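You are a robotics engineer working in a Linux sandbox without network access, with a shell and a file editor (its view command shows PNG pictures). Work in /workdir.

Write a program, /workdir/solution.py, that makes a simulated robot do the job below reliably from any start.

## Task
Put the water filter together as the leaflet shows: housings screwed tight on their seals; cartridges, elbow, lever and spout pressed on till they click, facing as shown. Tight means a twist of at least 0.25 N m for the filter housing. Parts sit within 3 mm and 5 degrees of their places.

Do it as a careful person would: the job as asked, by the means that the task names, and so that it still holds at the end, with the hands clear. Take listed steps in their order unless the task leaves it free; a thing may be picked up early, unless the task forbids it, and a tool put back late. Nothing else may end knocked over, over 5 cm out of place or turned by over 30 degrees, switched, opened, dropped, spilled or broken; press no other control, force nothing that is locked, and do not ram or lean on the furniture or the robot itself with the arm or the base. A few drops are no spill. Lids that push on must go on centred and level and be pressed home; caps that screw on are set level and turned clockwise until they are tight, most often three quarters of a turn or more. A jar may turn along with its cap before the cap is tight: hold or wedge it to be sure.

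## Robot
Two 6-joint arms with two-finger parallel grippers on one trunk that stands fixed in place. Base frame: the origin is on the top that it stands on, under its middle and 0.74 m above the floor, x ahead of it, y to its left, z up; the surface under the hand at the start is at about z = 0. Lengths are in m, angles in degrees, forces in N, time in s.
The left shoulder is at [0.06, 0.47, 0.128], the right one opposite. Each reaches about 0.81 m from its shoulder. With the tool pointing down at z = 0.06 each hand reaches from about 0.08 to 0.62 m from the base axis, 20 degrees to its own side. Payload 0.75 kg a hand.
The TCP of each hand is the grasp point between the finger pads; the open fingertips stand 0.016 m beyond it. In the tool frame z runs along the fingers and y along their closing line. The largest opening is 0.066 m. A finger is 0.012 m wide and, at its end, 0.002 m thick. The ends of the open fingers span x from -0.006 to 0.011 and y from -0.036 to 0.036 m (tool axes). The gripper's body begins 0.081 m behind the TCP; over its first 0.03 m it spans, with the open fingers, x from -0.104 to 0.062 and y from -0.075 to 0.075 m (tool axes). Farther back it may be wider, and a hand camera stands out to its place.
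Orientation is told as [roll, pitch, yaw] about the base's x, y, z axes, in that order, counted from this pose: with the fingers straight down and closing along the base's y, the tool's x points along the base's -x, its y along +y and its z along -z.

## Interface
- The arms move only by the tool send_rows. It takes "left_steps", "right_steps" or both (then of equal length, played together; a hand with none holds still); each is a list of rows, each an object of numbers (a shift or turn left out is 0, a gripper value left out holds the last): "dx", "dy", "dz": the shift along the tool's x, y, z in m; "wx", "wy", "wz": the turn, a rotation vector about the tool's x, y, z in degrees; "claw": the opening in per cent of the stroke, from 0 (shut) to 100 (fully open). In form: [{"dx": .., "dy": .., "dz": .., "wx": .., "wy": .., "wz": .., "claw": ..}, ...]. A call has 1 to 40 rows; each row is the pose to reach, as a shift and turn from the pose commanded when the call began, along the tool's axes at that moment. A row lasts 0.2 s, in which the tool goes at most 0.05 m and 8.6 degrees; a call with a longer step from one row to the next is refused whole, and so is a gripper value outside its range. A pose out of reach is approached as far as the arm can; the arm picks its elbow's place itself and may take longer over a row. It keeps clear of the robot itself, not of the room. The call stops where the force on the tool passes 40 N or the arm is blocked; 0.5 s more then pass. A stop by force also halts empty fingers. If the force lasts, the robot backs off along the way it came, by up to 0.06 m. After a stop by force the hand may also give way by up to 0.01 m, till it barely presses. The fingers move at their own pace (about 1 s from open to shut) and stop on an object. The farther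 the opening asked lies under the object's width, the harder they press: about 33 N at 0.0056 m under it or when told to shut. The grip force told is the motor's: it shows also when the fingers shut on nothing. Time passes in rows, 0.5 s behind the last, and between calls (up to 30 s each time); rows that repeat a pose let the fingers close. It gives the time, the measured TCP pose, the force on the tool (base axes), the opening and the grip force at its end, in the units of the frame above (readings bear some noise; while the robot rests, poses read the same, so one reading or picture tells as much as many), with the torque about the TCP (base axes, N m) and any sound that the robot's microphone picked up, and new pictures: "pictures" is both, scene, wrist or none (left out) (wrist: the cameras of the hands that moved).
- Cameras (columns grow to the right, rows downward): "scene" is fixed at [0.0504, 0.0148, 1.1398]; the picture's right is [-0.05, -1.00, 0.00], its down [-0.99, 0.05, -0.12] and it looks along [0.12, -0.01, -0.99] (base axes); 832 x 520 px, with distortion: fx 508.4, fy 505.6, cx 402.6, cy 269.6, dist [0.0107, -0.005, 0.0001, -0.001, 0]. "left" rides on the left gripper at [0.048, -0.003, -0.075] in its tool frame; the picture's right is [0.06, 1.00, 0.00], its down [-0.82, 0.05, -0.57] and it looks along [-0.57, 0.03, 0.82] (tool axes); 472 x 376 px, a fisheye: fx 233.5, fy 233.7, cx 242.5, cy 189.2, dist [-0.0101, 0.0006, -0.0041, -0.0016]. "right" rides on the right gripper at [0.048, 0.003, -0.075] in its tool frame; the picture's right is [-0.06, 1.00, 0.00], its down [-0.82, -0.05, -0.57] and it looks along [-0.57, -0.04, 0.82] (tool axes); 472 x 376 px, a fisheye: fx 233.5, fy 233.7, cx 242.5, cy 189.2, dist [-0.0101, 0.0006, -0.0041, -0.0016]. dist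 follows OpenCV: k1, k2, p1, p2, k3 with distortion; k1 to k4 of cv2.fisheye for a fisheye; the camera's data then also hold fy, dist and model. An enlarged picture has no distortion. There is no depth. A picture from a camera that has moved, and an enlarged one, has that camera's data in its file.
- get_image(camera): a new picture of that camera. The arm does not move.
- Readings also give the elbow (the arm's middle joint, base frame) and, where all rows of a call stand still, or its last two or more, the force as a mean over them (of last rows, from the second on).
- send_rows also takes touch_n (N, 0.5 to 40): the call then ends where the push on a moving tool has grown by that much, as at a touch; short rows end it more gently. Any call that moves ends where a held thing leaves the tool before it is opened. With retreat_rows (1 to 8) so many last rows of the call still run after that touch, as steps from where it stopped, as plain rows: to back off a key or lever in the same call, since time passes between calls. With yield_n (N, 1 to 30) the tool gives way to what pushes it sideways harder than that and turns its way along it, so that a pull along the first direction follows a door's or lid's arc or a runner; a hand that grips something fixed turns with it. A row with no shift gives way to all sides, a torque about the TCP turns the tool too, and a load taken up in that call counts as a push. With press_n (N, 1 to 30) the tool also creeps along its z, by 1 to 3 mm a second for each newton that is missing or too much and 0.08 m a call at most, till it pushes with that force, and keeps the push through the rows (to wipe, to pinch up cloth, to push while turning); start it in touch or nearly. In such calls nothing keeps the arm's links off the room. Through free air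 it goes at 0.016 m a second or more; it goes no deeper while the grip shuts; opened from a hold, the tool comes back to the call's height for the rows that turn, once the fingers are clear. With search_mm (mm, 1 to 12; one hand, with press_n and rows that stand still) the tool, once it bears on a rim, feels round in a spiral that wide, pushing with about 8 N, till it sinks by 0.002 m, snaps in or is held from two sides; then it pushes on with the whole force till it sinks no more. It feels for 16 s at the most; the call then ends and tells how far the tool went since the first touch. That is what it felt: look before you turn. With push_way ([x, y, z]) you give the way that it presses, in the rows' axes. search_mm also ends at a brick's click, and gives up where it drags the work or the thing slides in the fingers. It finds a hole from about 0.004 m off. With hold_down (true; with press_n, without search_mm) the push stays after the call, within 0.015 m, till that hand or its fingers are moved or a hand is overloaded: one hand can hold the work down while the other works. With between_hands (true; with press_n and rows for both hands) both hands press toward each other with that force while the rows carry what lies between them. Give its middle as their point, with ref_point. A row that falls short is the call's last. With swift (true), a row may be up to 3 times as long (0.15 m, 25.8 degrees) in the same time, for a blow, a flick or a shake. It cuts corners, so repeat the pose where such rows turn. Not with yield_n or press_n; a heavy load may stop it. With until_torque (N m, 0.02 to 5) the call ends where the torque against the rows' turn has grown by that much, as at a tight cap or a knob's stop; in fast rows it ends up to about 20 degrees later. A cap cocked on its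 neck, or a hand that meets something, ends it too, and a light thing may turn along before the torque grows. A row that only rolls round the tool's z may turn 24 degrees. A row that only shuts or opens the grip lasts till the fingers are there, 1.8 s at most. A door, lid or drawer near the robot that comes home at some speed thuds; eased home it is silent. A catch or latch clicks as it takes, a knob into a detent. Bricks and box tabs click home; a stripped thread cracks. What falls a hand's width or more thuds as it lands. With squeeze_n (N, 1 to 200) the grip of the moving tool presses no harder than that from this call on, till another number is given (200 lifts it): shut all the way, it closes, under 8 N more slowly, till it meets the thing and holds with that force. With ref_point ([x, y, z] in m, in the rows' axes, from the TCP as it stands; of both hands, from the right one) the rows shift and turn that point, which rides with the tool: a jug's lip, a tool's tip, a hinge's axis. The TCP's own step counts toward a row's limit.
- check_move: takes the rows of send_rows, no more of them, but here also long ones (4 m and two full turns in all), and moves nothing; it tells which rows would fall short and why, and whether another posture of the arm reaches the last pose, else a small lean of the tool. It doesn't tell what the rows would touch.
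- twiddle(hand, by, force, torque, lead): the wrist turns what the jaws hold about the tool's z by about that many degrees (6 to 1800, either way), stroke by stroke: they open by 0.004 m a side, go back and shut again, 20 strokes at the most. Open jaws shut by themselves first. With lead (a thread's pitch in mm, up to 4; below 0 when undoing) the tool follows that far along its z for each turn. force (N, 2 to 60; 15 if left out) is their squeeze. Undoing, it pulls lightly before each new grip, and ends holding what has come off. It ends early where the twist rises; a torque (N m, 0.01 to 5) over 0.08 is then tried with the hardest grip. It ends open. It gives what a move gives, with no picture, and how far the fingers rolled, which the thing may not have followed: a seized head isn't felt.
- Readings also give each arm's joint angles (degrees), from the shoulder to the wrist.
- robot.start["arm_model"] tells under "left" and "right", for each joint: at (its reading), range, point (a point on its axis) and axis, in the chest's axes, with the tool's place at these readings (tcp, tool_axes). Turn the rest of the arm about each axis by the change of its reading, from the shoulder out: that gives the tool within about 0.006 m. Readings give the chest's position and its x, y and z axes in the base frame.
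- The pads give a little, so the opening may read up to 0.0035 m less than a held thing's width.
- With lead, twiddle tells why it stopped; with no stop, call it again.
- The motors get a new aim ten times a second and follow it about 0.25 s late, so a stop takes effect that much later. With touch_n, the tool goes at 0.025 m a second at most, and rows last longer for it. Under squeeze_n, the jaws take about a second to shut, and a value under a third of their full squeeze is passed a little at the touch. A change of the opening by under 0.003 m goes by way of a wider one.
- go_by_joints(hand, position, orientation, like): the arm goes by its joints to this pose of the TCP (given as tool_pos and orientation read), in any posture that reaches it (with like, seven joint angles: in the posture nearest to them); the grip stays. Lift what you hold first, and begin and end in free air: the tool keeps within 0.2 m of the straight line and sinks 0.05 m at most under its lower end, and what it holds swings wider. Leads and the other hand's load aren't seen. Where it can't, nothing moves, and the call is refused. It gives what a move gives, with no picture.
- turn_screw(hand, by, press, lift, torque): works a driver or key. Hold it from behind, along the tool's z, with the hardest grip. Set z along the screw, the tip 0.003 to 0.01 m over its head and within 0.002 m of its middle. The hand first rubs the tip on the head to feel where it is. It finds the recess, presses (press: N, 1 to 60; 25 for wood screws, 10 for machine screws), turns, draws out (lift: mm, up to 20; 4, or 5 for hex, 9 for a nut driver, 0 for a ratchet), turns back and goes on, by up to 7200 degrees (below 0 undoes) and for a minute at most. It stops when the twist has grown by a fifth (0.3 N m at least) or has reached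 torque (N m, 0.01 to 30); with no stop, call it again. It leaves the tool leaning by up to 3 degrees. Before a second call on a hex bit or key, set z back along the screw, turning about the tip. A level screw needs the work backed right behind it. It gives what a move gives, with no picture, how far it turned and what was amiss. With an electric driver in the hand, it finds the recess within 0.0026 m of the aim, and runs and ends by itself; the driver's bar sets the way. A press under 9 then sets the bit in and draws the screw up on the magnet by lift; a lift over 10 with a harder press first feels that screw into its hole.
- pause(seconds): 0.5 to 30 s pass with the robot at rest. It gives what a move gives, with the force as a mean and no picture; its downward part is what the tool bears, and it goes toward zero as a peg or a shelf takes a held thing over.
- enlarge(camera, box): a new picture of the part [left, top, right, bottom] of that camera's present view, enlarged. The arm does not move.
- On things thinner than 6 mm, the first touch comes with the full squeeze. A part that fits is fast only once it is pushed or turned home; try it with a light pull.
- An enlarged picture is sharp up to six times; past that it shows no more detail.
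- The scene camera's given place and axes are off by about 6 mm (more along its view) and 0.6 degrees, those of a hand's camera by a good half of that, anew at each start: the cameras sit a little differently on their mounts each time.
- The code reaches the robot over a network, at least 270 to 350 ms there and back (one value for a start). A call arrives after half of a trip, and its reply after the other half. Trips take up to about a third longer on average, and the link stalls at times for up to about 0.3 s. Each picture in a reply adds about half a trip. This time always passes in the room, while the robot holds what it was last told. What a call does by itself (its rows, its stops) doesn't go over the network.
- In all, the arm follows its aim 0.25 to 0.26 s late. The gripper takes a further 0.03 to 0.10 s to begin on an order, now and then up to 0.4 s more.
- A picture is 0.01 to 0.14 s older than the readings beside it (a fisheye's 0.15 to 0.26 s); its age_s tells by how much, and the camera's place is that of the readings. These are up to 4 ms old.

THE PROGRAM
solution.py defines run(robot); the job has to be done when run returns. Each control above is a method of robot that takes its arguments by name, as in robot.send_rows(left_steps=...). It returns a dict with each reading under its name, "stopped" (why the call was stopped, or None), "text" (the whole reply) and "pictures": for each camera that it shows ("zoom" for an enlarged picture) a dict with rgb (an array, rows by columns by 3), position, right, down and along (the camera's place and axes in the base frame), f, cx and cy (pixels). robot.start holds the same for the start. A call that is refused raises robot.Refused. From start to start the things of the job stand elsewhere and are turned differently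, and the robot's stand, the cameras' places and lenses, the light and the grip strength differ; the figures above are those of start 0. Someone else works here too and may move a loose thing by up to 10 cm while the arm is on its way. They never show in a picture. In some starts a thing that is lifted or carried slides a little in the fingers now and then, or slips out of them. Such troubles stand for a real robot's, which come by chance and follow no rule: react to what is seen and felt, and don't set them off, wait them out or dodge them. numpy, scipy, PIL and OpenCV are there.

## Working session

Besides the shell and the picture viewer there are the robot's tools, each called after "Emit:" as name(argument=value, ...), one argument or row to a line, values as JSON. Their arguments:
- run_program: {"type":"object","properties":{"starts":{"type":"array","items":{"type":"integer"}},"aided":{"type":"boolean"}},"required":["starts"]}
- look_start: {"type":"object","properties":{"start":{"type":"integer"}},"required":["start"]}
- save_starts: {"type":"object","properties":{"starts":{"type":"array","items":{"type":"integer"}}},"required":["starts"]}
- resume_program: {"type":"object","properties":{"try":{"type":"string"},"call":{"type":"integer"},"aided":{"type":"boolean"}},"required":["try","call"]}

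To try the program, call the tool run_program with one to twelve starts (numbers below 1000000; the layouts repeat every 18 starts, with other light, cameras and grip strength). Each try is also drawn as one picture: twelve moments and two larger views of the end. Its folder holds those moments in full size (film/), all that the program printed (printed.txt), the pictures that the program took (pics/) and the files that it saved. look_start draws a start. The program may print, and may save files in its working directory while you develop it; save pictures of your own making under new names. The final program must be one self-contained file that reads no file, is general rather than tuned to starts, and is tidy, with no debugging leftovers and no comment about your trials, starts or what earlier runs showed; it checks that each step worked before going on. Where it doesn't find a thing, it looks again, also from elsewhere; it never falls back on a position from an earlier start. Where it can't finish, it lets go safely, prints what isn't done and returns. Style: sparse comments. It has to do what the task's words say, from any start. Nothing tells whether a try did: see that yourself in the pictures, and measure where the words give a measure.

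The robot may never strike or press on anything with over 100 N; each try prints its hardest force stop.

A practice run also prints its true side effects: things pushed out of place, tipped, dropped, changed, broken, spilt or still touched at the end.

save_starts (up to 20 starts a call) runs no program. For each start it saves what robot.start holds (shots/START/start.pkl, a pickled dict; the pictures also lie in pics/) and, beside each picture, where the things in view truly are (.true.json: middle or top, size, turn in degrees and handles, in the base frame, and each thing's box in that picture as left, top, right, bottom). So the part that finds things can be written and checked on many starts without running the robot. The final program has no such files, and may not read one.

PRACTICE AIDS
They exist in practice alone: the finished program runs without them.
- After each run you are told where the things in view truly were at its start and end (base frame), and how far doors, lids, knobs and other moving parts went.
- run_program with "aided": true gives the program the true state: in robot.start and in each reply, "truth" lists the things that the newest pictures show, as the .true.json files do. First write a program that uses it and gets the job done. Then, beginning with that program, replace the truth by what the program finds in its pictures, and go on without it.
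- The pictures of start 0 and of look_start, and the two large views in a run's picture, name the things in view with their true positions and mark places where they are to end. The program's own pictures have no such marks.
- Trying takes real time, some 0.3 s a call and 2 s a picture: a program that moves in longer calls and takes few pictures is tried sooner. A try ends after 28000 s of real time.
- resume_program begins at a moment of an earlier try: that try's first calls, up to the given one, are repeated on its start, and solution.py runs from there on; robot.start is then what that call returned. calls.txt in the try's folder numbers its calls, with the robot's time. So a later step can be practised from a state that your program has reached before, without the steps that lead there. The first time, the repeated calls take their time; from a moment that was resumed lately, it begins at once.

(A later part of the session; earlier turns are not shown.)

```bash
cd /workdir && cat src/job.py
```

```text
# ---- The job

class Step:
    """A part's seat in the base's frame (mm), and how far above it the part first meets the base."""

    def __init__(self, name, kind, seat, entry):
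        self.name, self.kind, self.seat, self.entry = name, kind, pose(p=np.array(seat) / 1000), entry / 1000
        self.thing = None


STEPS = (('first seal', 'seal', (-50, 30, 32), 16), ('second seal', 'seal', (50, 30, 32), 16),
         ('elbow', 'elbow', (-72, -47, 34), 14), ('lever', 'lever', (72, -47, 39), 11),
         ('sediment cartridge', 'sediment', (-50, 30, 48), 12), ('carbon cartridge', 'carbon', (50, 30, 48), 12),
         ('first housing', 'housing', (-50, 30, 36), 112), ('second housing', 'housing', (50, 30, 36), 112),
         ('spout', 'spout', (0, -47, 32.5), 15.5))
PITCH, TIGHT, ATTEMPTS = 0.003, 0.27, 8


class Job:
    def __init__(self, world):
        self.world, self.last = world, None

    def miss(self, thing):
        if thing.seat is None:
            self.world.things.remove(thing)
            self.world.refuted.append((thing.kind, thing.middle))
        raise Trouble('the %s is not where it was' % thing.kind)

    def grasp(self, move):
        """Closes a hand on a part, after two looks on the way in; tells the pose that the hand went for."""
        world, thing, grasps = self.world, move.thing, GRASPS[move.thing.kind]
        arm, T = world.arms[move.side], tool_at(move.side, move.pick[0])
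        world.spot, self.last = thing.middle, move
        world.park(world.other(arm))
        if arm.reading.width < STROKE - 0.003:
            arm.claw(STROKE)
        arm.travel(move.pick[3])
        for distance in (0.03, 0):
            view, others = world.zoom(world.look(arm.side), thing.corners, 25), world.scenery(thing)
            thing.doubt = spread([0.006, 0.006, 0.002], [2, 2, 6])
            fit = thing.refine(view, others, spread(0.0006, 0.3))
            note('  sight', thing.kind, round(fit.score, 2), round(fit.count), pg(fit.miss), truth_of(thing)); snap('sight', view, world, thing)  #dev
            if not fit.good:
                self.miss(thing)
            if thing.seat is not None:
                thing.seat = inv(world.calibration.base()) @ thing.T
            T = min(thing.T @ grasps.G[move.row], key=lambda option: np.linalg.norm(option - T))
            arm.slide(backed(T, distance), 0.3)
            arm.trim(backed(T, distance), within=0.0012)
            if distance:
                arm.claw(grasps.opening[move.row])
        if thing.kind == 'seal' and grasps.cost[move.row]:
            arm.slide(raised(T, -0.002), 0.1, 2)
        self.close(arm, thing, move.row)
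        return arm, T

    def close(self, arm, thing, row):
        arm.claw(0)
        note('  width', mm(arm.reading.width))  #dev
        if abs(arm.reading.width + 0.001 - GRASPS[thing.kind].width[row]) > 0.004:
            raise Trouble('the fingers missed the %s' % thing.kind)
        arm.held, arm.grip, arm.row = thing, inv(arm.T) @ thing.T, row
        arm.grip[1, 3] -= apply(arm.grip, arm.pinch)[1]

    def let_go(self, arm):
        thing = arm.held
        self.world.scenery()
        if thing.seat is not None:
            thing.seat = inv(self.world.calibration.base()) @ thing.T
        arm.held = None
        arm.claw(arm.reading.width + 0.022)

    def release(self, arm):
        self.let_go(arm)
        arm.slide(backed(arm.T, STAND_OFF), 0.4)

    def put_down(self, arm, move):
        goal = move.end.T
        arm.travel(move.place[1])
        if arm.held.kind in ROUND:
            goal = goal @ pose(rz(heading((inv(goal) @ arm.T @ arm.grip)[:, 0])))
        self.place(arm, raised(goal, 0.012))
        arm.slide(raised(goal, -0.002) @ inv(arm.grip), 0.12)
        arm.held.unsure = arm.held.kind not in ROUND
        self.release(arm)

    def bring(self, step):
        """Takes a part, by way of the table if need be, and holds it over its seat; tells the seat as it will go in."""
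        world, yaws = self.world, (0,) if step.kind in ROUND else range(-180, 180, 30)
        for _ in range(5):
            arm = next((arm for arm in world.arms.values() if arm.held), None)
            things = [arm.held] if arm else [thing for thing in world.all(step.kind) if thing.seat is None]
            seat, moves = raised(world.calibration.base() @ step.seat, 0.005 * (step.kind == 'seal')), []
            for thing in things:
                if thing.unsure and not inspect(world, thing):
                    raise Trouble('the %s is not where it was' % thing.kind)
                goals = [Stop(world, thing, seat @ pose(rz(a)), step.entry + 0.02, (1.5 + abs(a) / 180) * (a != 0)) for a in yaws]
                move = first_move(world, thing, goals)
                moves += [(move.cost + 9 * (move.end not in goals), len(moves), move.end in goals, move)] if move else []
            if not moves:
                raise Trouble('no %s can be brought to its place' % step.kind)
            _, _, direct, move = min(moves)
            note('PLAN', step.name, move.side, direct, round(move.cost, 2), 'row', move.row, 'lean %.0f %.0f' % tuple(angle_between(tool_at(move.side, q[0])[:3, 2], -Z) for q in (move.pick, move.place)), 'yaw %.0f' % heading((inv(seat) @ move.end.T)[:, 0]))  #dev
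            if not arm:
                arm, _ = self.grasp(move)
                arm.slide(raised(arm.T, 0.04), 0.4)
                world.refuted.clear()
            world.park(world.other(arm))
            dev_drop(arm, step)  #dev
            if direct:
                arm.travel(move.place[1])
                return arm, step.seat @ pose(rz(heading((inv(seat) @ move.end.T)[:, 0])))
            self.put_down(arm, move)
        raise Trouble('the %s does not come to lie in a useful way' % step.kind)

    def watch(self, arm, step):
        """Takes the other hand's camera to a side view of the work."""
        world, across, base = self.world, arm.T[:3, 1], self.world.calibration.base()
        points = apply(base @ step.seat, np.outer([0, 0.01, 0.03, 0.05], Z) + step.entry * Z)
        world.go_to_see(world.other(arm), np.vstack([points, points, apply(base, BASE_MARKS)]), (0.24, 0.4),
                        (30, 58 if step.kind == 'spout' else 75), [arm.held],
                        lambda q, eyes: 1 - np.abs(unit(eyes - points[0]) @ across))

    def behold(self, arm, thing, socket):
        """Enlarged views of a part at the base from both hands, and the pose of the base that they agree on."""
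        world, (foot,) = self.world, self.world.all('base')
        others, wide = world.scenery(foot), world.look(arm.side)
        views = [world.zoom(wide, np.vstack([thing.corners, socket]), 12)]
        world.calibration.loosen_base(0.001, 0.3)
        fit = world.sight_base([wide, *views])
        base, seen = wide.T @ fit.in_camera if fit.good else world.calibration.base(), fit.good
        anchor = fit  #dev
        if not world.parked(world.other(arm)):
            far = world.zoom(world.look(world.other(arm).side), np.vstack([thing.corners, foot.corners]), 5)
            anchor = Fit([far], foot.model, base, spread(0.003, 0.5), others)
            if anchor.score > 0.5:
                far.T = base @ inv(anchor.T) @ far.T
                views, seen = [far, *views], True
        note('  base %.2f/%d anchor %.2f/%d %s' % (fit.score, fit.count, anchor.score, anchor.count, pg(anchor.miss)))  #dev
        if not seen:
            raise Trouble('the base is not where it was')
        return views, base

    def measure(self, arm, socket, slip):
        """Finds the held part in the hand, where it may have slid by about slip; tells the pose of the base."""
        world, thing = self.world, arm.held
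        views, base = self.behold(arm, thing, socket)
        others, expected, best, found = world.scenery(thing), thing.T, 0, None
        keep_views(world, views, 'hand', arm)  #dev
        for order, wider, sunk in ((1, 1, 0), (-1, 1, 0), (1, 2, 0.008), (-1, 2, 0.008), (1, 3, 0.018), (-1, 3, 0.018)):
            thing.T, shift, turn = raised(expected, -sunk), wider * slip, wider * 1200 * slip
            thing.doubt = spread([shift, 0.001, shift], [turn / 3, turn, turn / 2], arm.T[:3, :3],
                                 thing.middle - apply(thing.T, arm.pinch))
            fits = [thing.refine(view, others, spread(0.0005, 0.3), 3 + 2 * wider) for view in views[::order]]
            quality = agreement(fits) - 0.02 * (wider - 1)
            if quality > best:
                best, found = quality, thing.T
                said = '  measure', order, wider, ['%.2f/%d' % (f.score, f.count) for f in fits], pg(gap(thing.T, expected, expected[:3, 3])), truth_of(thing)  #dev
            if best > LEAST[thing.kind] + 0.2:
                break
        if best < LEAST[thing.kind]:
            raise Trouble('the %s cannot be made out in the hand' % thing.kind)
        thing.T, arm.grip = found, inv(arm.T) @ found
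        note(*said)  #dev
        for k, view in enumerate(views): snap('measure%d' % k, view, world, thing, *world.all('base'))  #dev
        return base

    def place(self, arm, T, speed=0.3):
        arm.slide(T @ inv(arm.grip), speed)
        arm.trim(T @ inv(arm.grip), T[:3, 3])

    def off(self, arm, T):
        return gap(arm.T @ arm.grip, T, T[:3, 3])

    def insert(self, arm, seat, entry, depth, hovering=False):
        """Leads the held part's lower end a little way in; tells its seat as the cameras saw it."""
        world, thing = self.world, arm.held
        socket = apply(world.calibration.base() @ seat, rz(np.arange(0, 360, 90)) @ [thing.model.half[0] + 0.003, 0, entry])
        for offset in [0 * X, 0 * X, *(rz(np.arange(0, 720, 144)) @ X * 0.0018)]:
            for _ in range(3):
                goal = self.measure(arm, socket, 0.002 if hovering else 0.0035) @ seat
                if thing.kind in ROUND:
                    goal = goal @ pose(rz(heading((inv(goal) @ thing.T)[:, 0])))
                aim = pose(p=offset) @ goal
                close, hovering = hovering and np.linalg.norm(self.off(arm, aim)[:2]) < 0.004, True
                self.place(arm, raised(aim, entry + 0.005), 0.2)
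                if close:
                    break
            note('  hover', pg(self.off(arm, goal)))  #dev
            arm.slide(raised(aim, entry - depth) @ inv(arm.grip), 0.12)
            note('  lowered', pg(self.off(arm, goal)), force_of(arm), world.sounds)  #dev
            if self.off(arm, goal)[2] < entry - depth / 2:
                return goal
            arm.slide(raised(aim, entry + 0.006) @ inv(arm.grip), 0.2)
        raise Trouble('the %s does not go in' % thing.kind)

    def check(self, arm, step):
        """Measures how far a part that was let go stands above its seat (m), and how it is turned (degrees)."""
        world, thing = self.world, step.thing
        views, base = self.behold(arm, thing, thing.corners)
        others = world.scenery(thing)
        thing.T = base @ raised(step.seat, thing.seat[2, 3] - step.seat[2, 3]) @ pose(rz(heading(thing.seat[:, 0])))
        thing.doubt = spread([0.0008, 0.0008, 0.003], [3, 3, 4] if step.kind == 'seal' else [1, 1, 4], arm=thing.middle - thing.T[:3, 3])
        fits = [thing.refine(view, others, spread(0.0006, 0.3)) for view in views]
        thing.seat = inv(base) @ thing.T
        low = apply(inv(step.seat) @ thing.seat, thing.model.corners[thing.model.corners[:, 2] < 0.0001])[:, 2].max()
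        note('  check', step.name, ['%.2f/%d' % (f.score, f.count) for f in fits], mm(low), 'tilt %.1f yaw %.1f' % (angle_between(thing.seat[:3, 2], Z), heading(thing.seat[:, 0])), true_seat(thing))  #dev
        for k, view in enumerate(views): snap('check%d' % k, view, world, thing)  #dev
        if not any(fit.good for fit in fits):
            thing.seat = None
            self.miss(thing)
        return low, 0 if step.kind in ROUND else heading(thing.seat[:, 0])

    def redo(self, step, why):
        step.thing.seat, step.thing.unsure = None, step.kind == 'seal'
        raise Trouble('the %s %s' % (step.kind, why))

    def lay_seal(self, step, arm, goal):
        if arm:
            arm.slide(raised(goal, 0.002) @ inv(arm.grip), 0.12)
            self.release(arm)
        else:
            arm = self.world.arms[self.last.side]
            self.world.go_to_see(arm, step.thing.corners[::10], (0.17, 0.25), (15, 45), [step.thing])
        if self.check(arm, step)[0] > 0.004:
            self.redo(step, 'is stuck on the neck')

    def align(self, step):
        """Turns a part that is loose in its socket to face the right way, and keeps hold of it."""
        world, thing = self.world, step.thing
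        for _ in range(8):
            world.scenery()
            yaw = 0 if step.kind in ROUND else heading(thing.seat[:, 0])
            stroke = Stroke(world, thing, -yaw)
            note('STROKE', stroke.side, stroke.row, round(stroke.angle), round(stroke.cost, 1))  #dev
            arm, _ = self.grasp(stroke)
            last, pivot = abs(stroke.angle + yaw) < 0.1, apply(thing.T, arm.pinch * Z)
            angle = -heading(thing.seat[:, 0]) if last and yaw else stroke.angle
            arm.swing(arm.T, pivot, (0, angle), speed=0.4)
            if last:
                facing = world.calibration.base()[:3, :3] if yaw else rz(heading(thing.T[:, 0]))
                return arm, pose(facing, [*pivot[:2], step.seat[2, 3]])
            self.release(arm)
        raise Trouble('the %s cannot be turned round' % step.kind)

    def press_on(self, step, arm, goal):
        """Presses straight down, harder and harder, till the part clicks."""
        world = self.world
        if arm and abs(heading(step.thing.seat[:, 0])) > 1:
            self.release(arm)
            self.check(arm, step)
            arm = None
        if not arm:
            arm, goal = self.align(step)
        aim, point = raised(goal, -0.001), apply(goal, arm.pinch)
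        for force in (2, 5, 8, 12, 16, 20, 24):
            if world.sounds[-1:] == ['snap']:
                break
            arm.follow(posture_near(arm.side, aim @ inv(arm.grip), arm.q)[None], 0.12, force)
            off = gap(arm.T @ arm.grip, goal, point)
            note('  press', force, pg(self.off(arm, goal)), force_of(arm), world.sounds)  #dev
            aim = nudged(aim, -0.6 * off * [1, 1, 0, 1, 1, 1], point)
            if off[2] < -0.006:
                break
        if world.sounds[-1:] != ['snap']:
            self.redo(step, 'does not click')
        self.release(arm)
        _, yaw = self.check(arm, step)
        if world.sounds[-1:] != ['snap']:
            raise Trouble('the %s has come loose again' % step.kind)
        if abs(yaw) > 3.5:
            self.redo(step, 'faces the wrong way')

    def twist(self, arm, start, pivot, angle, limit):
        """Turns a housing by up to an angle, or till the twist stays over limit; tells the angle and the last twist."""
        done, firm, stopped = 0, 0, False
        while done > angle and firm < 2 or stopped:
            end, options = (done - 8, {}) if firm or stopped else (angle, {'until_torque': 0.35})
            reply = arm.swing(start, pivot, (done, end), PITCH / 360, speed=0.8, push=3, **options)
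            stopped, torque = reply['stopped'], reply[arm.side + '_wrist_torque'][2]
            done = (heading((arm.T @ inv(start))[:, 0]) - 20) % 360 - 340 if stopped else end
            firm = firm + 1 if torque > limit and not stopped else 0
            note('  turn', round(done), bool(stopped), force_of(arm), self.world.sounds)  #dev
        return done, torque

    def screw_on(self, step, arm, goal):
        """Turns a housing clockwise, stroke by stroke, till the wrist feels it tight."""
        world, thing, turned, sunk, running = self.world, step.thing, 0, 0, []
        if arm:
            arm.slide(raised(goal, 0.006) @ inv(arm.grip), 0.12, 2)
            note('  down', pg(self.off(arm, goal)), force_of(arm), world.sounds)  #dev
            self.release(arm)
            self.check(arm, step)
        world.scenery()
        stroke = Stroke(world, thing, -300)
        note('STROKE', stroke.side, stroke.row, round(stroke.angle), round(stroke.cost, 1))  #dev
        arm, start = self.grasp(stroke)
        upright, pivot = thing.T, apply(thing.T, arm.pinch)
        while True:
            limit, before = TIGHT + np.clip(np.median(running or 0.2), 0.1, 0.3), arm.T[2, 3]
            angle, torque = self.twist(arm, raised(start, -sunk), pivot, stroke.angle, limit)
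            turned, sunk, running = turned - angle, sunk + before - arm.T[2, 3], running + [torque]
            note('  turned', round(turned), mm(sunk), round(limit, 2))  #dev
            if torque > limit or turned > 1600 or turned > 450 and sunk < 0.0015:
                break
            self.let_go(arm)
            arm.swing(raised(start, -sunk), pivot, (angle, 0))
            arm.trim(raised(start, -sunk), within=0.0012)
            thing.T = raised(upright, -sunk)
            self.close(arm, thing, stroke.row)
        arm.follow(arm.q[None], 0.5)
        self.release(arm)
        height, _ = self.check(arm, step)
        if height > 0.0075:
            self.redo(step, 'has not caught the thread')
        if height > 0.002 or torque < limit:
            raise Trouble('the housing is not tight on its seal')

    def mount(self, step):
        world, arm, goal = self.world, None, None
        if not step.thing or step.thing.seat is None:
            arm, seat = self.bring(step)
            step.thing, world.spot = arm.held, arm.T[:3, 3]
            self.watch(arm, step)
            world.sounds.clear()
            if step.kind == 'housing':
                goal = self.insert(arm, seat, step.entry, 0.014)
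                self.place(arm, raised(goal, 0.03))
                goal = self.insert(arm, seat, 0.016, 0.006, True)
            else:
                goal = self.insert(arm, seat, step.entry, 0.007)
            step.thing.seat = seat
        {'seal': self.lay_seal, 'housing': self.screw_on}.get(step.kind, self.press_on)(step, arm, goal)

    def retreat(self, arm):
        """Gets a hand clear of things: up with what it carries, else back with open fingers."""
        world = self.world
        if arm.held and arm.held.seat is not None:
            self.let_go(arm)
        elif not arm.held and arm.reading.width < STROKE - 0.003:
            arm.claw(arm.reading.width + 0.022)
        for way in (0, 0.04, 0.075, 0.11, 0.14):
            path = straight(arm.side, arm.q, raised(arm.T, way) if arm.held else backed(arm.T, way))
            if np.isfinite(strain(path)).all() and clearance(arm.side, path[-1], arm.balls(), world.obstacles(arm)) > 0.025:
                return way and arm.follow(path[1:], 0.3)

    def do(self, step):
        """Carries a step through; after a mishap it gets clear, looks at everything again and goes on from there."""
        world = self.world
        for attempt in range(ATTEMPTS):
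            try:
                if attempt:
                    for arm in world.arms.values():
                        self.retreat(arm)
                    for arm in world.arms.values():
                        world.park(arm)
                    take_stock(world, [world.spot, world.calibration.base()[:3, 3]])
                return self.mount(step)
            except Trouble as trouble:
                print('%s: %s' % (step.name, trouble))
                note('TROUBLE', trouble); keep_views(world, [], 'state')  #dev
                if self.last:
                    world.spoilt[self.last.side, self.last.thing.kind][self.last.row] += 1 + attempt
        raise Trouble('the %s failed too often' % step.name)

    def prepare(self):
        world = self.world
        for arm in world.arms.values():
            world.park(arm)
        find_base(world)
        for arm in world.arms.values():
            world.park(world.other(arm))
            world.calibrate(arm)
        take_stock(world)
        world.begun = True

    def clear(self):
        """Lays down what is held and takes the hands away."""
        world = self.world
        for arm in world.arms.values():
            try:
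                self.retreat(arm)
                if arm.held:
                    here = Stop(world, arm.held, arm.held.T)
                    here.keep_to(arm)
                    moves = [Move(arm.held, here, Stop(world, arm.held, T, wary=False)) for T in free_spots(world, arm.held, 60)]
                    for move in sorted((move for move in moves if move.cost < np.inf), key=lambda move: move.cost)[:1]:
                        self.put_down(arm, move)
                world.park(arm)
            except Trouble as trouble:
                print('The %s hand is not clear: %s' % (arm.side, trouble))


def run(robot):
    job, steps = Job(World(robot)), [Step(*step) for step in STEPS]
    steps = dev_steps(steps)  #dev
    try:
        job.prepare()
        while steps:
            job.do(steps[0])
            note('DONE', steps[0].name)  #dev
            steps.pop(0)
    except Trouble as trouble:
        print('Stopped: %s. Not done: %s.' % (trouble, ', '.join(step.name for step in steps)))
    job.clear()
```

```bash
cd /workdir && cat src/find.py
```

```text
# ---- Finding things

WANTED = {'base': 1, 'leaflet': 1, 'tray': 2, 'housing': 2, 'carbon': 1, 'seal': 2, 'lever': 1, 'sediment': 1, 'spout': 1, 'elbow': 1}
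YAWS = {'tray': (0, 90), 'leaflet': (-110, -70)}
LEAST = {kind: 0.55 for kind in WANTED} | {'base': 0.72, 'tray': 0.45, 'spout': 0.48}
HOLDER, CRADLES = pose(rx(2), (0, 0.096, 0.0055)), [(x, -0.075, 0.015) for x in (-0.055, 0.055)]


@lru_cache(None)
def template(kind, direction):
    """Some points, tangents and colours of a model's outline, seen from a direction."""
    model = MODELS[kind]
    p, along, _, inner, outer = silhouette(model, pose(), model.middle + 0.45 * unit(np.array(direction)), 500)
    some = np.flatnonzero(~akin(inner, outer))
    some = some[(np.arange(70) * 0.618 % 1 * len(some)).astype(int)] if len(some) else some
    return p[some], along[some], inner[some]


def widened(image, pixels):
    return cv2.dilate(image, np.ones((2 * int(pixels + 0.5) + 1,) * 2, np.uint8))


def covered(view, scene):
    """The pixels that the solids of a scene take up."""
    mask = np.zeros(view.rgb.shape[:2], np.uint8)
    for model, T in scene:
        for s in model.solids:
            p = apply(T, np.linspace(s.a, s.b, 9).reshape(-1, 3))
            p = p[angle_between(p - view.T[:3, 3], view.T[:3, 2]) < 75]
            if len(p):
                cv2.fillConvexPoly(mask, cv2.convexHull(np.int32(view.project(p))), 1)
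    return mask > 0


def edge_maps(view):
    """The strength of a view's edges in eight directions, without those of the robot."""
    tone = np.stack(tones(cv2.GaussianBlur(view.image, (0, 0), 0.8)), -1) * np.float32([0.4, 0.55, 0.55])
    gx, gy = cv2.Sobel(tone, -1, 1, 0), cv2.Sobel(tone, -1, 0, 1)
    xx, yy, xy = (gx * gx).sum(-1), (gy * gy).sum(-1), (gx * gy).sum(-1)
    robot = widened(np.float32(covered(view, view.blockers)), 3)
    strength = (xx + yy) / (xx + yy + 0.12 ** 2) * (1 - 0.7 * robot)
    return np.float32([strength * np.maximum(0, ((yy - xx) * np.cos(a) - 2 * xy * np.sin(a)) / (xx + yy + 1e-9)) ** 2
                       for a in np.arange(8) * np.pi / 4])


def matches(view, maps, kind, rest, region, solid):
    """Scores and poses of the best matches of a thing's outline, all over a region of the table and all round."""
    model, eye, size = MODELS[kind], view.T[:3, 3], np.array(view.rgb.shape[1::-1])
    rest = pose(p=apply(rest, model.middle) * [-1, -1, 0]) @ rest
    middle, extent = apply(rest, model.middle), np.linalg.norm(apply(rest, model.corners)[:, :2], axis=1).max()
    slack = 0.0015 + 0.05 * extent
    grid = np.mgrid[region[0][0]:region[1][0]:1.2 * slack, region[0][1]:region[1][1]:1.2 * slack, 0:1].reshape(3, -1).T
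    grid = grid[view.shows(view.project(grid + middle), 0)]
    if not len(grid):
        return []
    scale = view.f / np.median(np.linalg.norm(grid + middle - eye, axis=1))
    colours = sorted({s.colour for s in model.solids} - {None, 'white top'})
    tints = np.array([widened(np.float32(0.1 + 0.9 * looks(c, view.image)), slack * scale) for c in colours])
    near = np.array([(widened(m, slack * scale) + widened(m, 0.4 * slack * scale)) / 2 for m in maps])
    promise = widened(near.max(0) * tints.max(0), np.median(model.half) * scale)
    grid = grid[promise[tuple(view.project(grid + middle).astype(int).T[::-1])] > 0.5]
    if kind in GRASPS:
        grid = grid[distances(grid + 0.005 * Z, [(ROBOT_STAND, pose())], np.ones(len(grid))) > 0]
        to = grid + middle - eye
        grid = grid[cast([*solid, *view.blockers], eye, unit(to))[0] > np.linalg.norm(to, axis=1)]
    yaws = [0] if kind in ROUND and rest[2, 2] > 0.9 else np.arange(*YAWS.get(kind, (0, 360)), np.degrees(2 * slack / extent))
    cells, found = np.floor(grid / 0.1) @ [100, 1, 0], []
    for cell in np.unique(cells):
        spots = grid[cells == cell]
        centre = spots.mean(0)
        for yaw in yaws:
            T = pose(rz(yaw), centre) @ rest
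            p, along, inner = template(kind, tuple(np.round(5 * unit(apply(inv(T), eye) - model.middle))))
            p, left = apply(T, p), spots
            uv, J = view.project(p), view.slopes(p)
            way = np.round(heading(np.einsum('nij,nj->in', J, along @ T[:3, :3].T)) / 22.5).astype(int) % 8
            tint = np.searchsorted(colours, inner)
            for n, keep in ((10, 80), (len(p), 1)) if len(p) else ():
                at = uv[:n] + ((left - centre) @ J[:n].reshape(-1, 3).T).reshape(len(left), n, 2) + 0.5
                u, v = np.clip(at, 0, size - 1).astype(int).transpose(2, 0, 1)
                score = np.where(view.shows(at, 0), near[way[:n], v, u] * tints[tint[:n], v, u], 0.3).mean(1)
                left = left[np.argsort(-score)[:keep]]
            found += [(score.max(), pose(p=left[0] - centre) @ T, eye)] if len(p) else []
    return found


class Survey:
    """Finds things in a set of views, whose own errors are scatter."""

    def __init__(self, world, views, scatter, region=None):
        self.world, self.views, self.scatter = world, views, scatter
        self.region = ((-0.02, -0.7), world.walls) if region is None else region
        self.edges = [edge_maps(view) for view in views]
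        self.explained = []

    def judge(self, thing, starts=1):
        """Fits a thing in the views that show it best; tells how well it matches, or None if none shows it."""
        others = self.world.scenery(thing) + [(ROBOT_STAND, pose())]
        shown = [(len(contour(view, thing.model, thing.T, others)[0]), k) for k, view in enumerate(self.views)
                 if view.shows(view.project(thing.corners)).mean() > 0.4]
        fits = [thing.refine(self.views[k], others, self.scatter, starts) for count, k in sorted(shown)[:-4:-1] if count > 25]
        counts = np.array([fit.count for fit in fits], float)
        return np.average([fit.score * (fit.surprise < 30) for fit in fits], weights=counts ** 2) if counts.sum() > 20 else None

    def guesses(self, kind, rests, wide):
        for thing in set(self.world.things) - set(self.explained):
            self.explained.append(thing)
            for view, maps in zip(self.views, self.edges):
                outline = np.zeros(maps.shape[1:], np.float32)
                outline[tuple(np.int32(contour(view, thing.model, thing.T)[1] + 0.5).T[::-1])] = 1
                maps *= 1 - 0.7 * widened(outline, 3)
        solid = [(ROBOT_STAND, pose())] + [(t.model, t.T) for t in self.world.things if t.kind not in ('tray', 'rails')]
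        return [match for view, maps in zip(self.views, self.edges) if view.fisheye == wide
                for rest in rests for match in matches(view, maps, kind, rest, self.region, solid)]

    def lay(self, thing, eye):
        """Slides a part along the line of sight till it rests on the table, a tray or the base."""
        below = [(t.model, t.T) for t in self.world.things if t.kind in ('tray', 'rails', 'base')]
        for _ in range(2):
            p, above = skin_balls(thing.model, thing.T)[:, :3], thing.middle * [1, 1, 0] + 10 * Z
            ground = np.maximum(10 - cast(below, above, unit(p - above))[0], 0)
            thing.T = pose(p=(eye - thing.middle) / (eye - thing.middle)[2] * (ground - p[:, 2]).max()) @ thing.T
        return np.ptp(ground[p[:, 2] < p[:, 2].min() + 0.01]) > 0.002 and thing.kind != 'seal'

    def rank(self, kind, guesses, tries=6, near=False):
        """Fits the best few of the guesses that differ; the things come back in the order of their quality."""
        tried = []
        for score, T, eye in sorted(guesses, key=lambda guess: -guess[0]):
            thing, corners = Thing(kind, T), apply(T, MODELS[kind].corners)
            extent = np.linalg.norm((corners - thing.middle)[:, :2], axis=1).max()
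            slack = 0.0015 + 0.05 * extent
            if any(np.linalg.norm(other.middle - thing.middle) < 0.9 * extent for other in self.world.all(kind)) or \
                    any(np.abs(old - corners).max() < 4 * slack for old, _ in tried):
                continue
            thing.unsure = kind in GRASPS and (self.lay(thing, eye) or near)
            lift, tilt = (0.003, 12) if thing.unsure else (0.002, 1.5) if kind in GRASPS else (0.0003, 0.05)
            thing.doubt = spread([slack, slack, lift], [tilt, tilt, np.degrees(slack / extent)])
            refuted = sum(k == kind and np.linalg.norm(p - thing.middle) < 0.015 for k, p in self.world.refuted)
            thing.quality = (self.judge(thing, 4 if near else 1) or 0) + (0 if near else 0.3 * (score - 0.8) - 0.15 * refuted)
            thing.match = score  #dev
            tried.append((corners, thing))
            if len(tried) == tries:
                break
        things = sorted((thing for _, thing in tried), key=lambda thing: -thing.quality)
        note('  rank', kind, ['%.2f/%.2f' % (t.match, t.quality) for t in things[:5]], things and (bool(things[0].unsure), truth_of(things[0])))  #dev
        return things

    def review(self):
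        """Doubts or forgets the things that do not show where they were."""
        world = self.world
        for thing in [thing for thing in world.things if thing.kind in WANTED and thing.seat is None]:
            if all(arm.held is not thing for arm in world.arms.values()):
                before, thing.doubt = thing.T, spread([0.004, 0.004, 0.0002], [0.05, 0.05, 3])
                quality = self.judge(thing)
                note('  review', thing.kind, quality and round(quality, 2))  #dev
                if quality is not None and quality < LEAST[thing.kind] - 0.05:
                    thing.T, thing.unsure = before, True
                    if thing.kind not in GRASPS:
                        world.things.remove(thing)
                elif quality and thing.kind == 'base':
                    world.calibration.loosen_base(0.003, 1)

    def find(self, kind):
        """Adds the missing things of a kind, trying the likelier ways for them to lie first."""
        world, guesses = self.world, []
        holders = [tray.T @ pose(rz(a)) @ HOLDER for tray in world.all('tray') for a in range(0, 360, 90)]
        stages = [(RESTS[kind], False), (POSES[kind][len(RESTS[kind]):], False)] * (kind in GRASPS) + [(RESTS[kind], True)]
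        while len(world.all(kind)) < WANTED[kind]:
            things = self.rank(kind, [(0.8, T, T[:3, 3] + Z) for T in holders], 8) if kind == 'spout' else self.rank(kind, guesses)
            while stages and not (things and things[0].quality > LEAST[kind] + 0.2 * (kind not in ('tray', 'spout'))):
                more = self.guesses(kind, *stages.pop(0))
                things, guesses = sorted(things + self.rank(kind, more), key=lambda thing: -thing.quality), guesses + more
            if not things or things[0].quality < LEAST[kind]:
                return
            things[0].unsure |= things[0].quality < 0.8 or world.begun
            world.things.append(things[0])
            if kind == 'base':
                world.calibration.put_base(things[0].T)
            elif kind == 'seal' and not world.all('rails'):
                self.find_rails(things[0])

    def find_rails(self, seal):
        """The seals come on rails, which lie along one side of a tray."""
        for T in (tray.T @ pose(rz(a)) for tray in self.world.all('tray') for a in range(0, 360, 90)):
            if np.linalg.norm(apply(T, CRADLES) - seal.middle, axis=1).min() < 0.02:
                self.world.things.append(Thing('rails', T))
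                self.lay(seal, seal.middle + Z)
                seal.doubt = spread([0.004, 0.004, 0.001], 1.5)
                return self.judge(seal)


def find_walls(world, views):
    """The walls stand behind the table and at its left, where its wood ends."""
    grid = np.mgrid[0.1:0.9:0.005, -0.6:0.9:0.005, 0:1][..., 0].transpose(1, 2, 0)
    wood = np.zeros(grid.shape[:2], bool)
    for view in views:
        uv = view.project(grid)
        wood |= view.shows(uv) & (looks('wood', cv2.remap(view.image, np.float32(uv), None, cv2.INTER_LINEAR)) > 0.7)
    wood = cv2.morphologyEx(np.uint8(wood), cv2.MORPH_OPEN, np.ones((7, 7), np.uint8))
    world.walls = tuple(grid[..., k][wood.sum(1 - k, keepdims=True) * wood > 25].max(initial=world.walls[k]) for k in (0, 1))
    world.enclose(CLUTTER)


def photograph(world, points, distance, lean, without=(), dislike=None):
    """A wide and an enlarged view of some points, from the nearest free hand that can see them."""
    for arm in sorted(world.arms.values(), key=lambda arm: np.linalg.norm(SHOULDER[arm.side] - points.mean(0))):
        if not arm.held:
            world.park(world.other(arm))
            q = world.vantage(arm, points, distance, lean, without, dislike)
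            if q is not None:
                arm.travel(q)
                wide = world.look(arm.side)
                return [wide, world.zoom(wide, points)]
    return []


def inspect(world, thing):
    """Makes sure of a part, and of how it lies, by near looks from three sides; forgets it if it is not there."""
    views, middle = [], thing.middle
    points = middle + (thing.model.radius + 0.01) * np.vstack([X, Y, -X, -Y, Z, 0 * Z]) * [1, 1, 0.8]

    def dislike(q, eyes):
        return 6 * np.linalg.norm(eyes - middle, axis=1) + \
            sum(3 * ramp(angle_between(eyes - middle, view.T[:3, 3] - middle), 60, 10) for view in views)

    for _ in range(3):
        views += photograph(world, points, (0.12 + 2 * thing.model.radius, 0.42), (15, 55), [thing], dislike)[1:]
    keep_views(world, views, 'near', thing)  #dev
    world.things.remove(thing)
    survey = Survey(world, views, spread(0.002, 0.5), (middle[:2] - 0.03, middle[:2] + 0.03))
    found = survey.rank(thing.kind, [(1, thing.T, middle + Z)], near=True) + \
        survey.rank(thing.kind, survey.guesses(thing.kind, POSES[thing.kind], False), near=True)
    best = max(found, key=lambda thing: thing.quality, default=None)
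    for view in views: best and snap('inspect', view, world, best)  #dev
    if best and best.quality > LEAST[thing.kind] + 0.07:
        thing.T, thing.unsure = best.T, False
        world.things.append(thing)
    else:
        world.refuted.append((thing.kind, middle))
    note('  inspect', thing.kind, thing in world.things, truth_of(thing))  #dev
    return thing in world.things


class Sweep:
    """Looks over the table, at the places that have been seen least first."""

    def __init__(self, world, spots):
        self.world, self.views = world, []
        self.grid = np.mgrid[0.015:0.7:0.03, -0.555:0.7:0.03, 0.01:1][..., 0].transpose(1, 2, 0)
        self.need = 1 + sum(6 * (np.linalg.norm(self.grid[..., :2] - spot[:2], axis=2) < 0.16) for spot in spots) + 0 * self.grid[..., 0]

    def unseen(self):
        world, p = self.world, self.grid.reshape(-1, 3)
        solid = [(ROBOT_STAND, pose())] + [(t.model, t.T) for t in world.things if t.kind not in ('tray', 'rails')]
        left = np.all(p[:, :2] < np.subtract(world.walls, 0.02), 1) * (distances(p, solid, np.full(len(p), 0.01)) > 0.005) * 1.0
        for view in self.views[1::2]:
            to = p - view.T[:3, 3]
            clear = cast([*solid, *view.blockers], view.T[:3, 3], unit(to))[0] > np.linalg.norm(to, axis=1)
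            left[clear & view.shows(view.project(p), 0.05 * view.f)] *= 0.05
        return self.need * left.reshape(self.need.shape)

    def look(self, count, enough):
        """Up to count more looks, as long as enough is left unseen."""
        before = len(self.views)
        for _ in range(count):
            unseen = self.unseen()
            worth = cv2.GaussianBlur(unseen, (11, 11), 4, borderType=cv2.BORDER_CONSTANT)
            if worth.max() < enough:
                break
            window = np.linalg.norm(self.grid - self.grid.reshape(-1, 3)[worth.argmax()], axis=2) < 0.2
            window &= unseen > 0.3 * unseen[window].max()
            points = self.grid[window]
            self.views += photograph(self.world, np.vstack([points + 0.04 * way for way in (X, Y, -X, -Y)]), (0.4, 0.52), (0, 35))
            self.need[window] *= 0.5
            if self.world.all('base'):
                find_walls(self.world, self.views[-2:])
            note('  sweep', np.round(points.mean(0)[:2], 2), len(points), round(worth.max(), 3), len(self.views), np.round(self.world.walls, 2))  #dev
        return self.views[before:]


def find_base(world):
    """Finds the base with an arm whose errors are not known yet."""
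    sweep = Sweep(world, [0.3 * X])
    for _ in range(15):
        views = sweep.look(1, 0)
        Survey(world, views, spread(0.02, 3)).find('base')
        if world.all('base'):
            if world.sight_base(views[:1]).good:
                return
            world.things.remove(*world.all('base'))
    raise Trouble('the base is nowhere to be seen')


def take_stock(world, spots=()):
    """Looks at some spots, then over the whole table, till all things are where they are thought to be."""
    world.enclose(CLUTTER)
    sweep = Sweep(world, spots)
    for count, enough in ((3, 0.8) if spots else (11, 0.07), (3, 0), (5, 0), (8, 0), (8, 0)):
        views = sweep.look(count, enough)
        keep_views(world, views)  #dev
        survey = Survey(world, views, spread(0.004, 0.7))
        survey.review()
        for kind in WANTED:
            for _ in range(3):
                survey.find(kind)
                if kind not in GRASPS or all([inspect(world, thing) for thing in world.all(kind) if thing.unsure]):
                    break
        if all(len(world.all(kind)) == count for kind, count in WANTED.items()):
            break
    for arm in world.arms.values():
        world.park(arm)
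    world.enclose(0)
    if not world.all('base'):
        raise Trouble('the base is nowhere to be seen')
```

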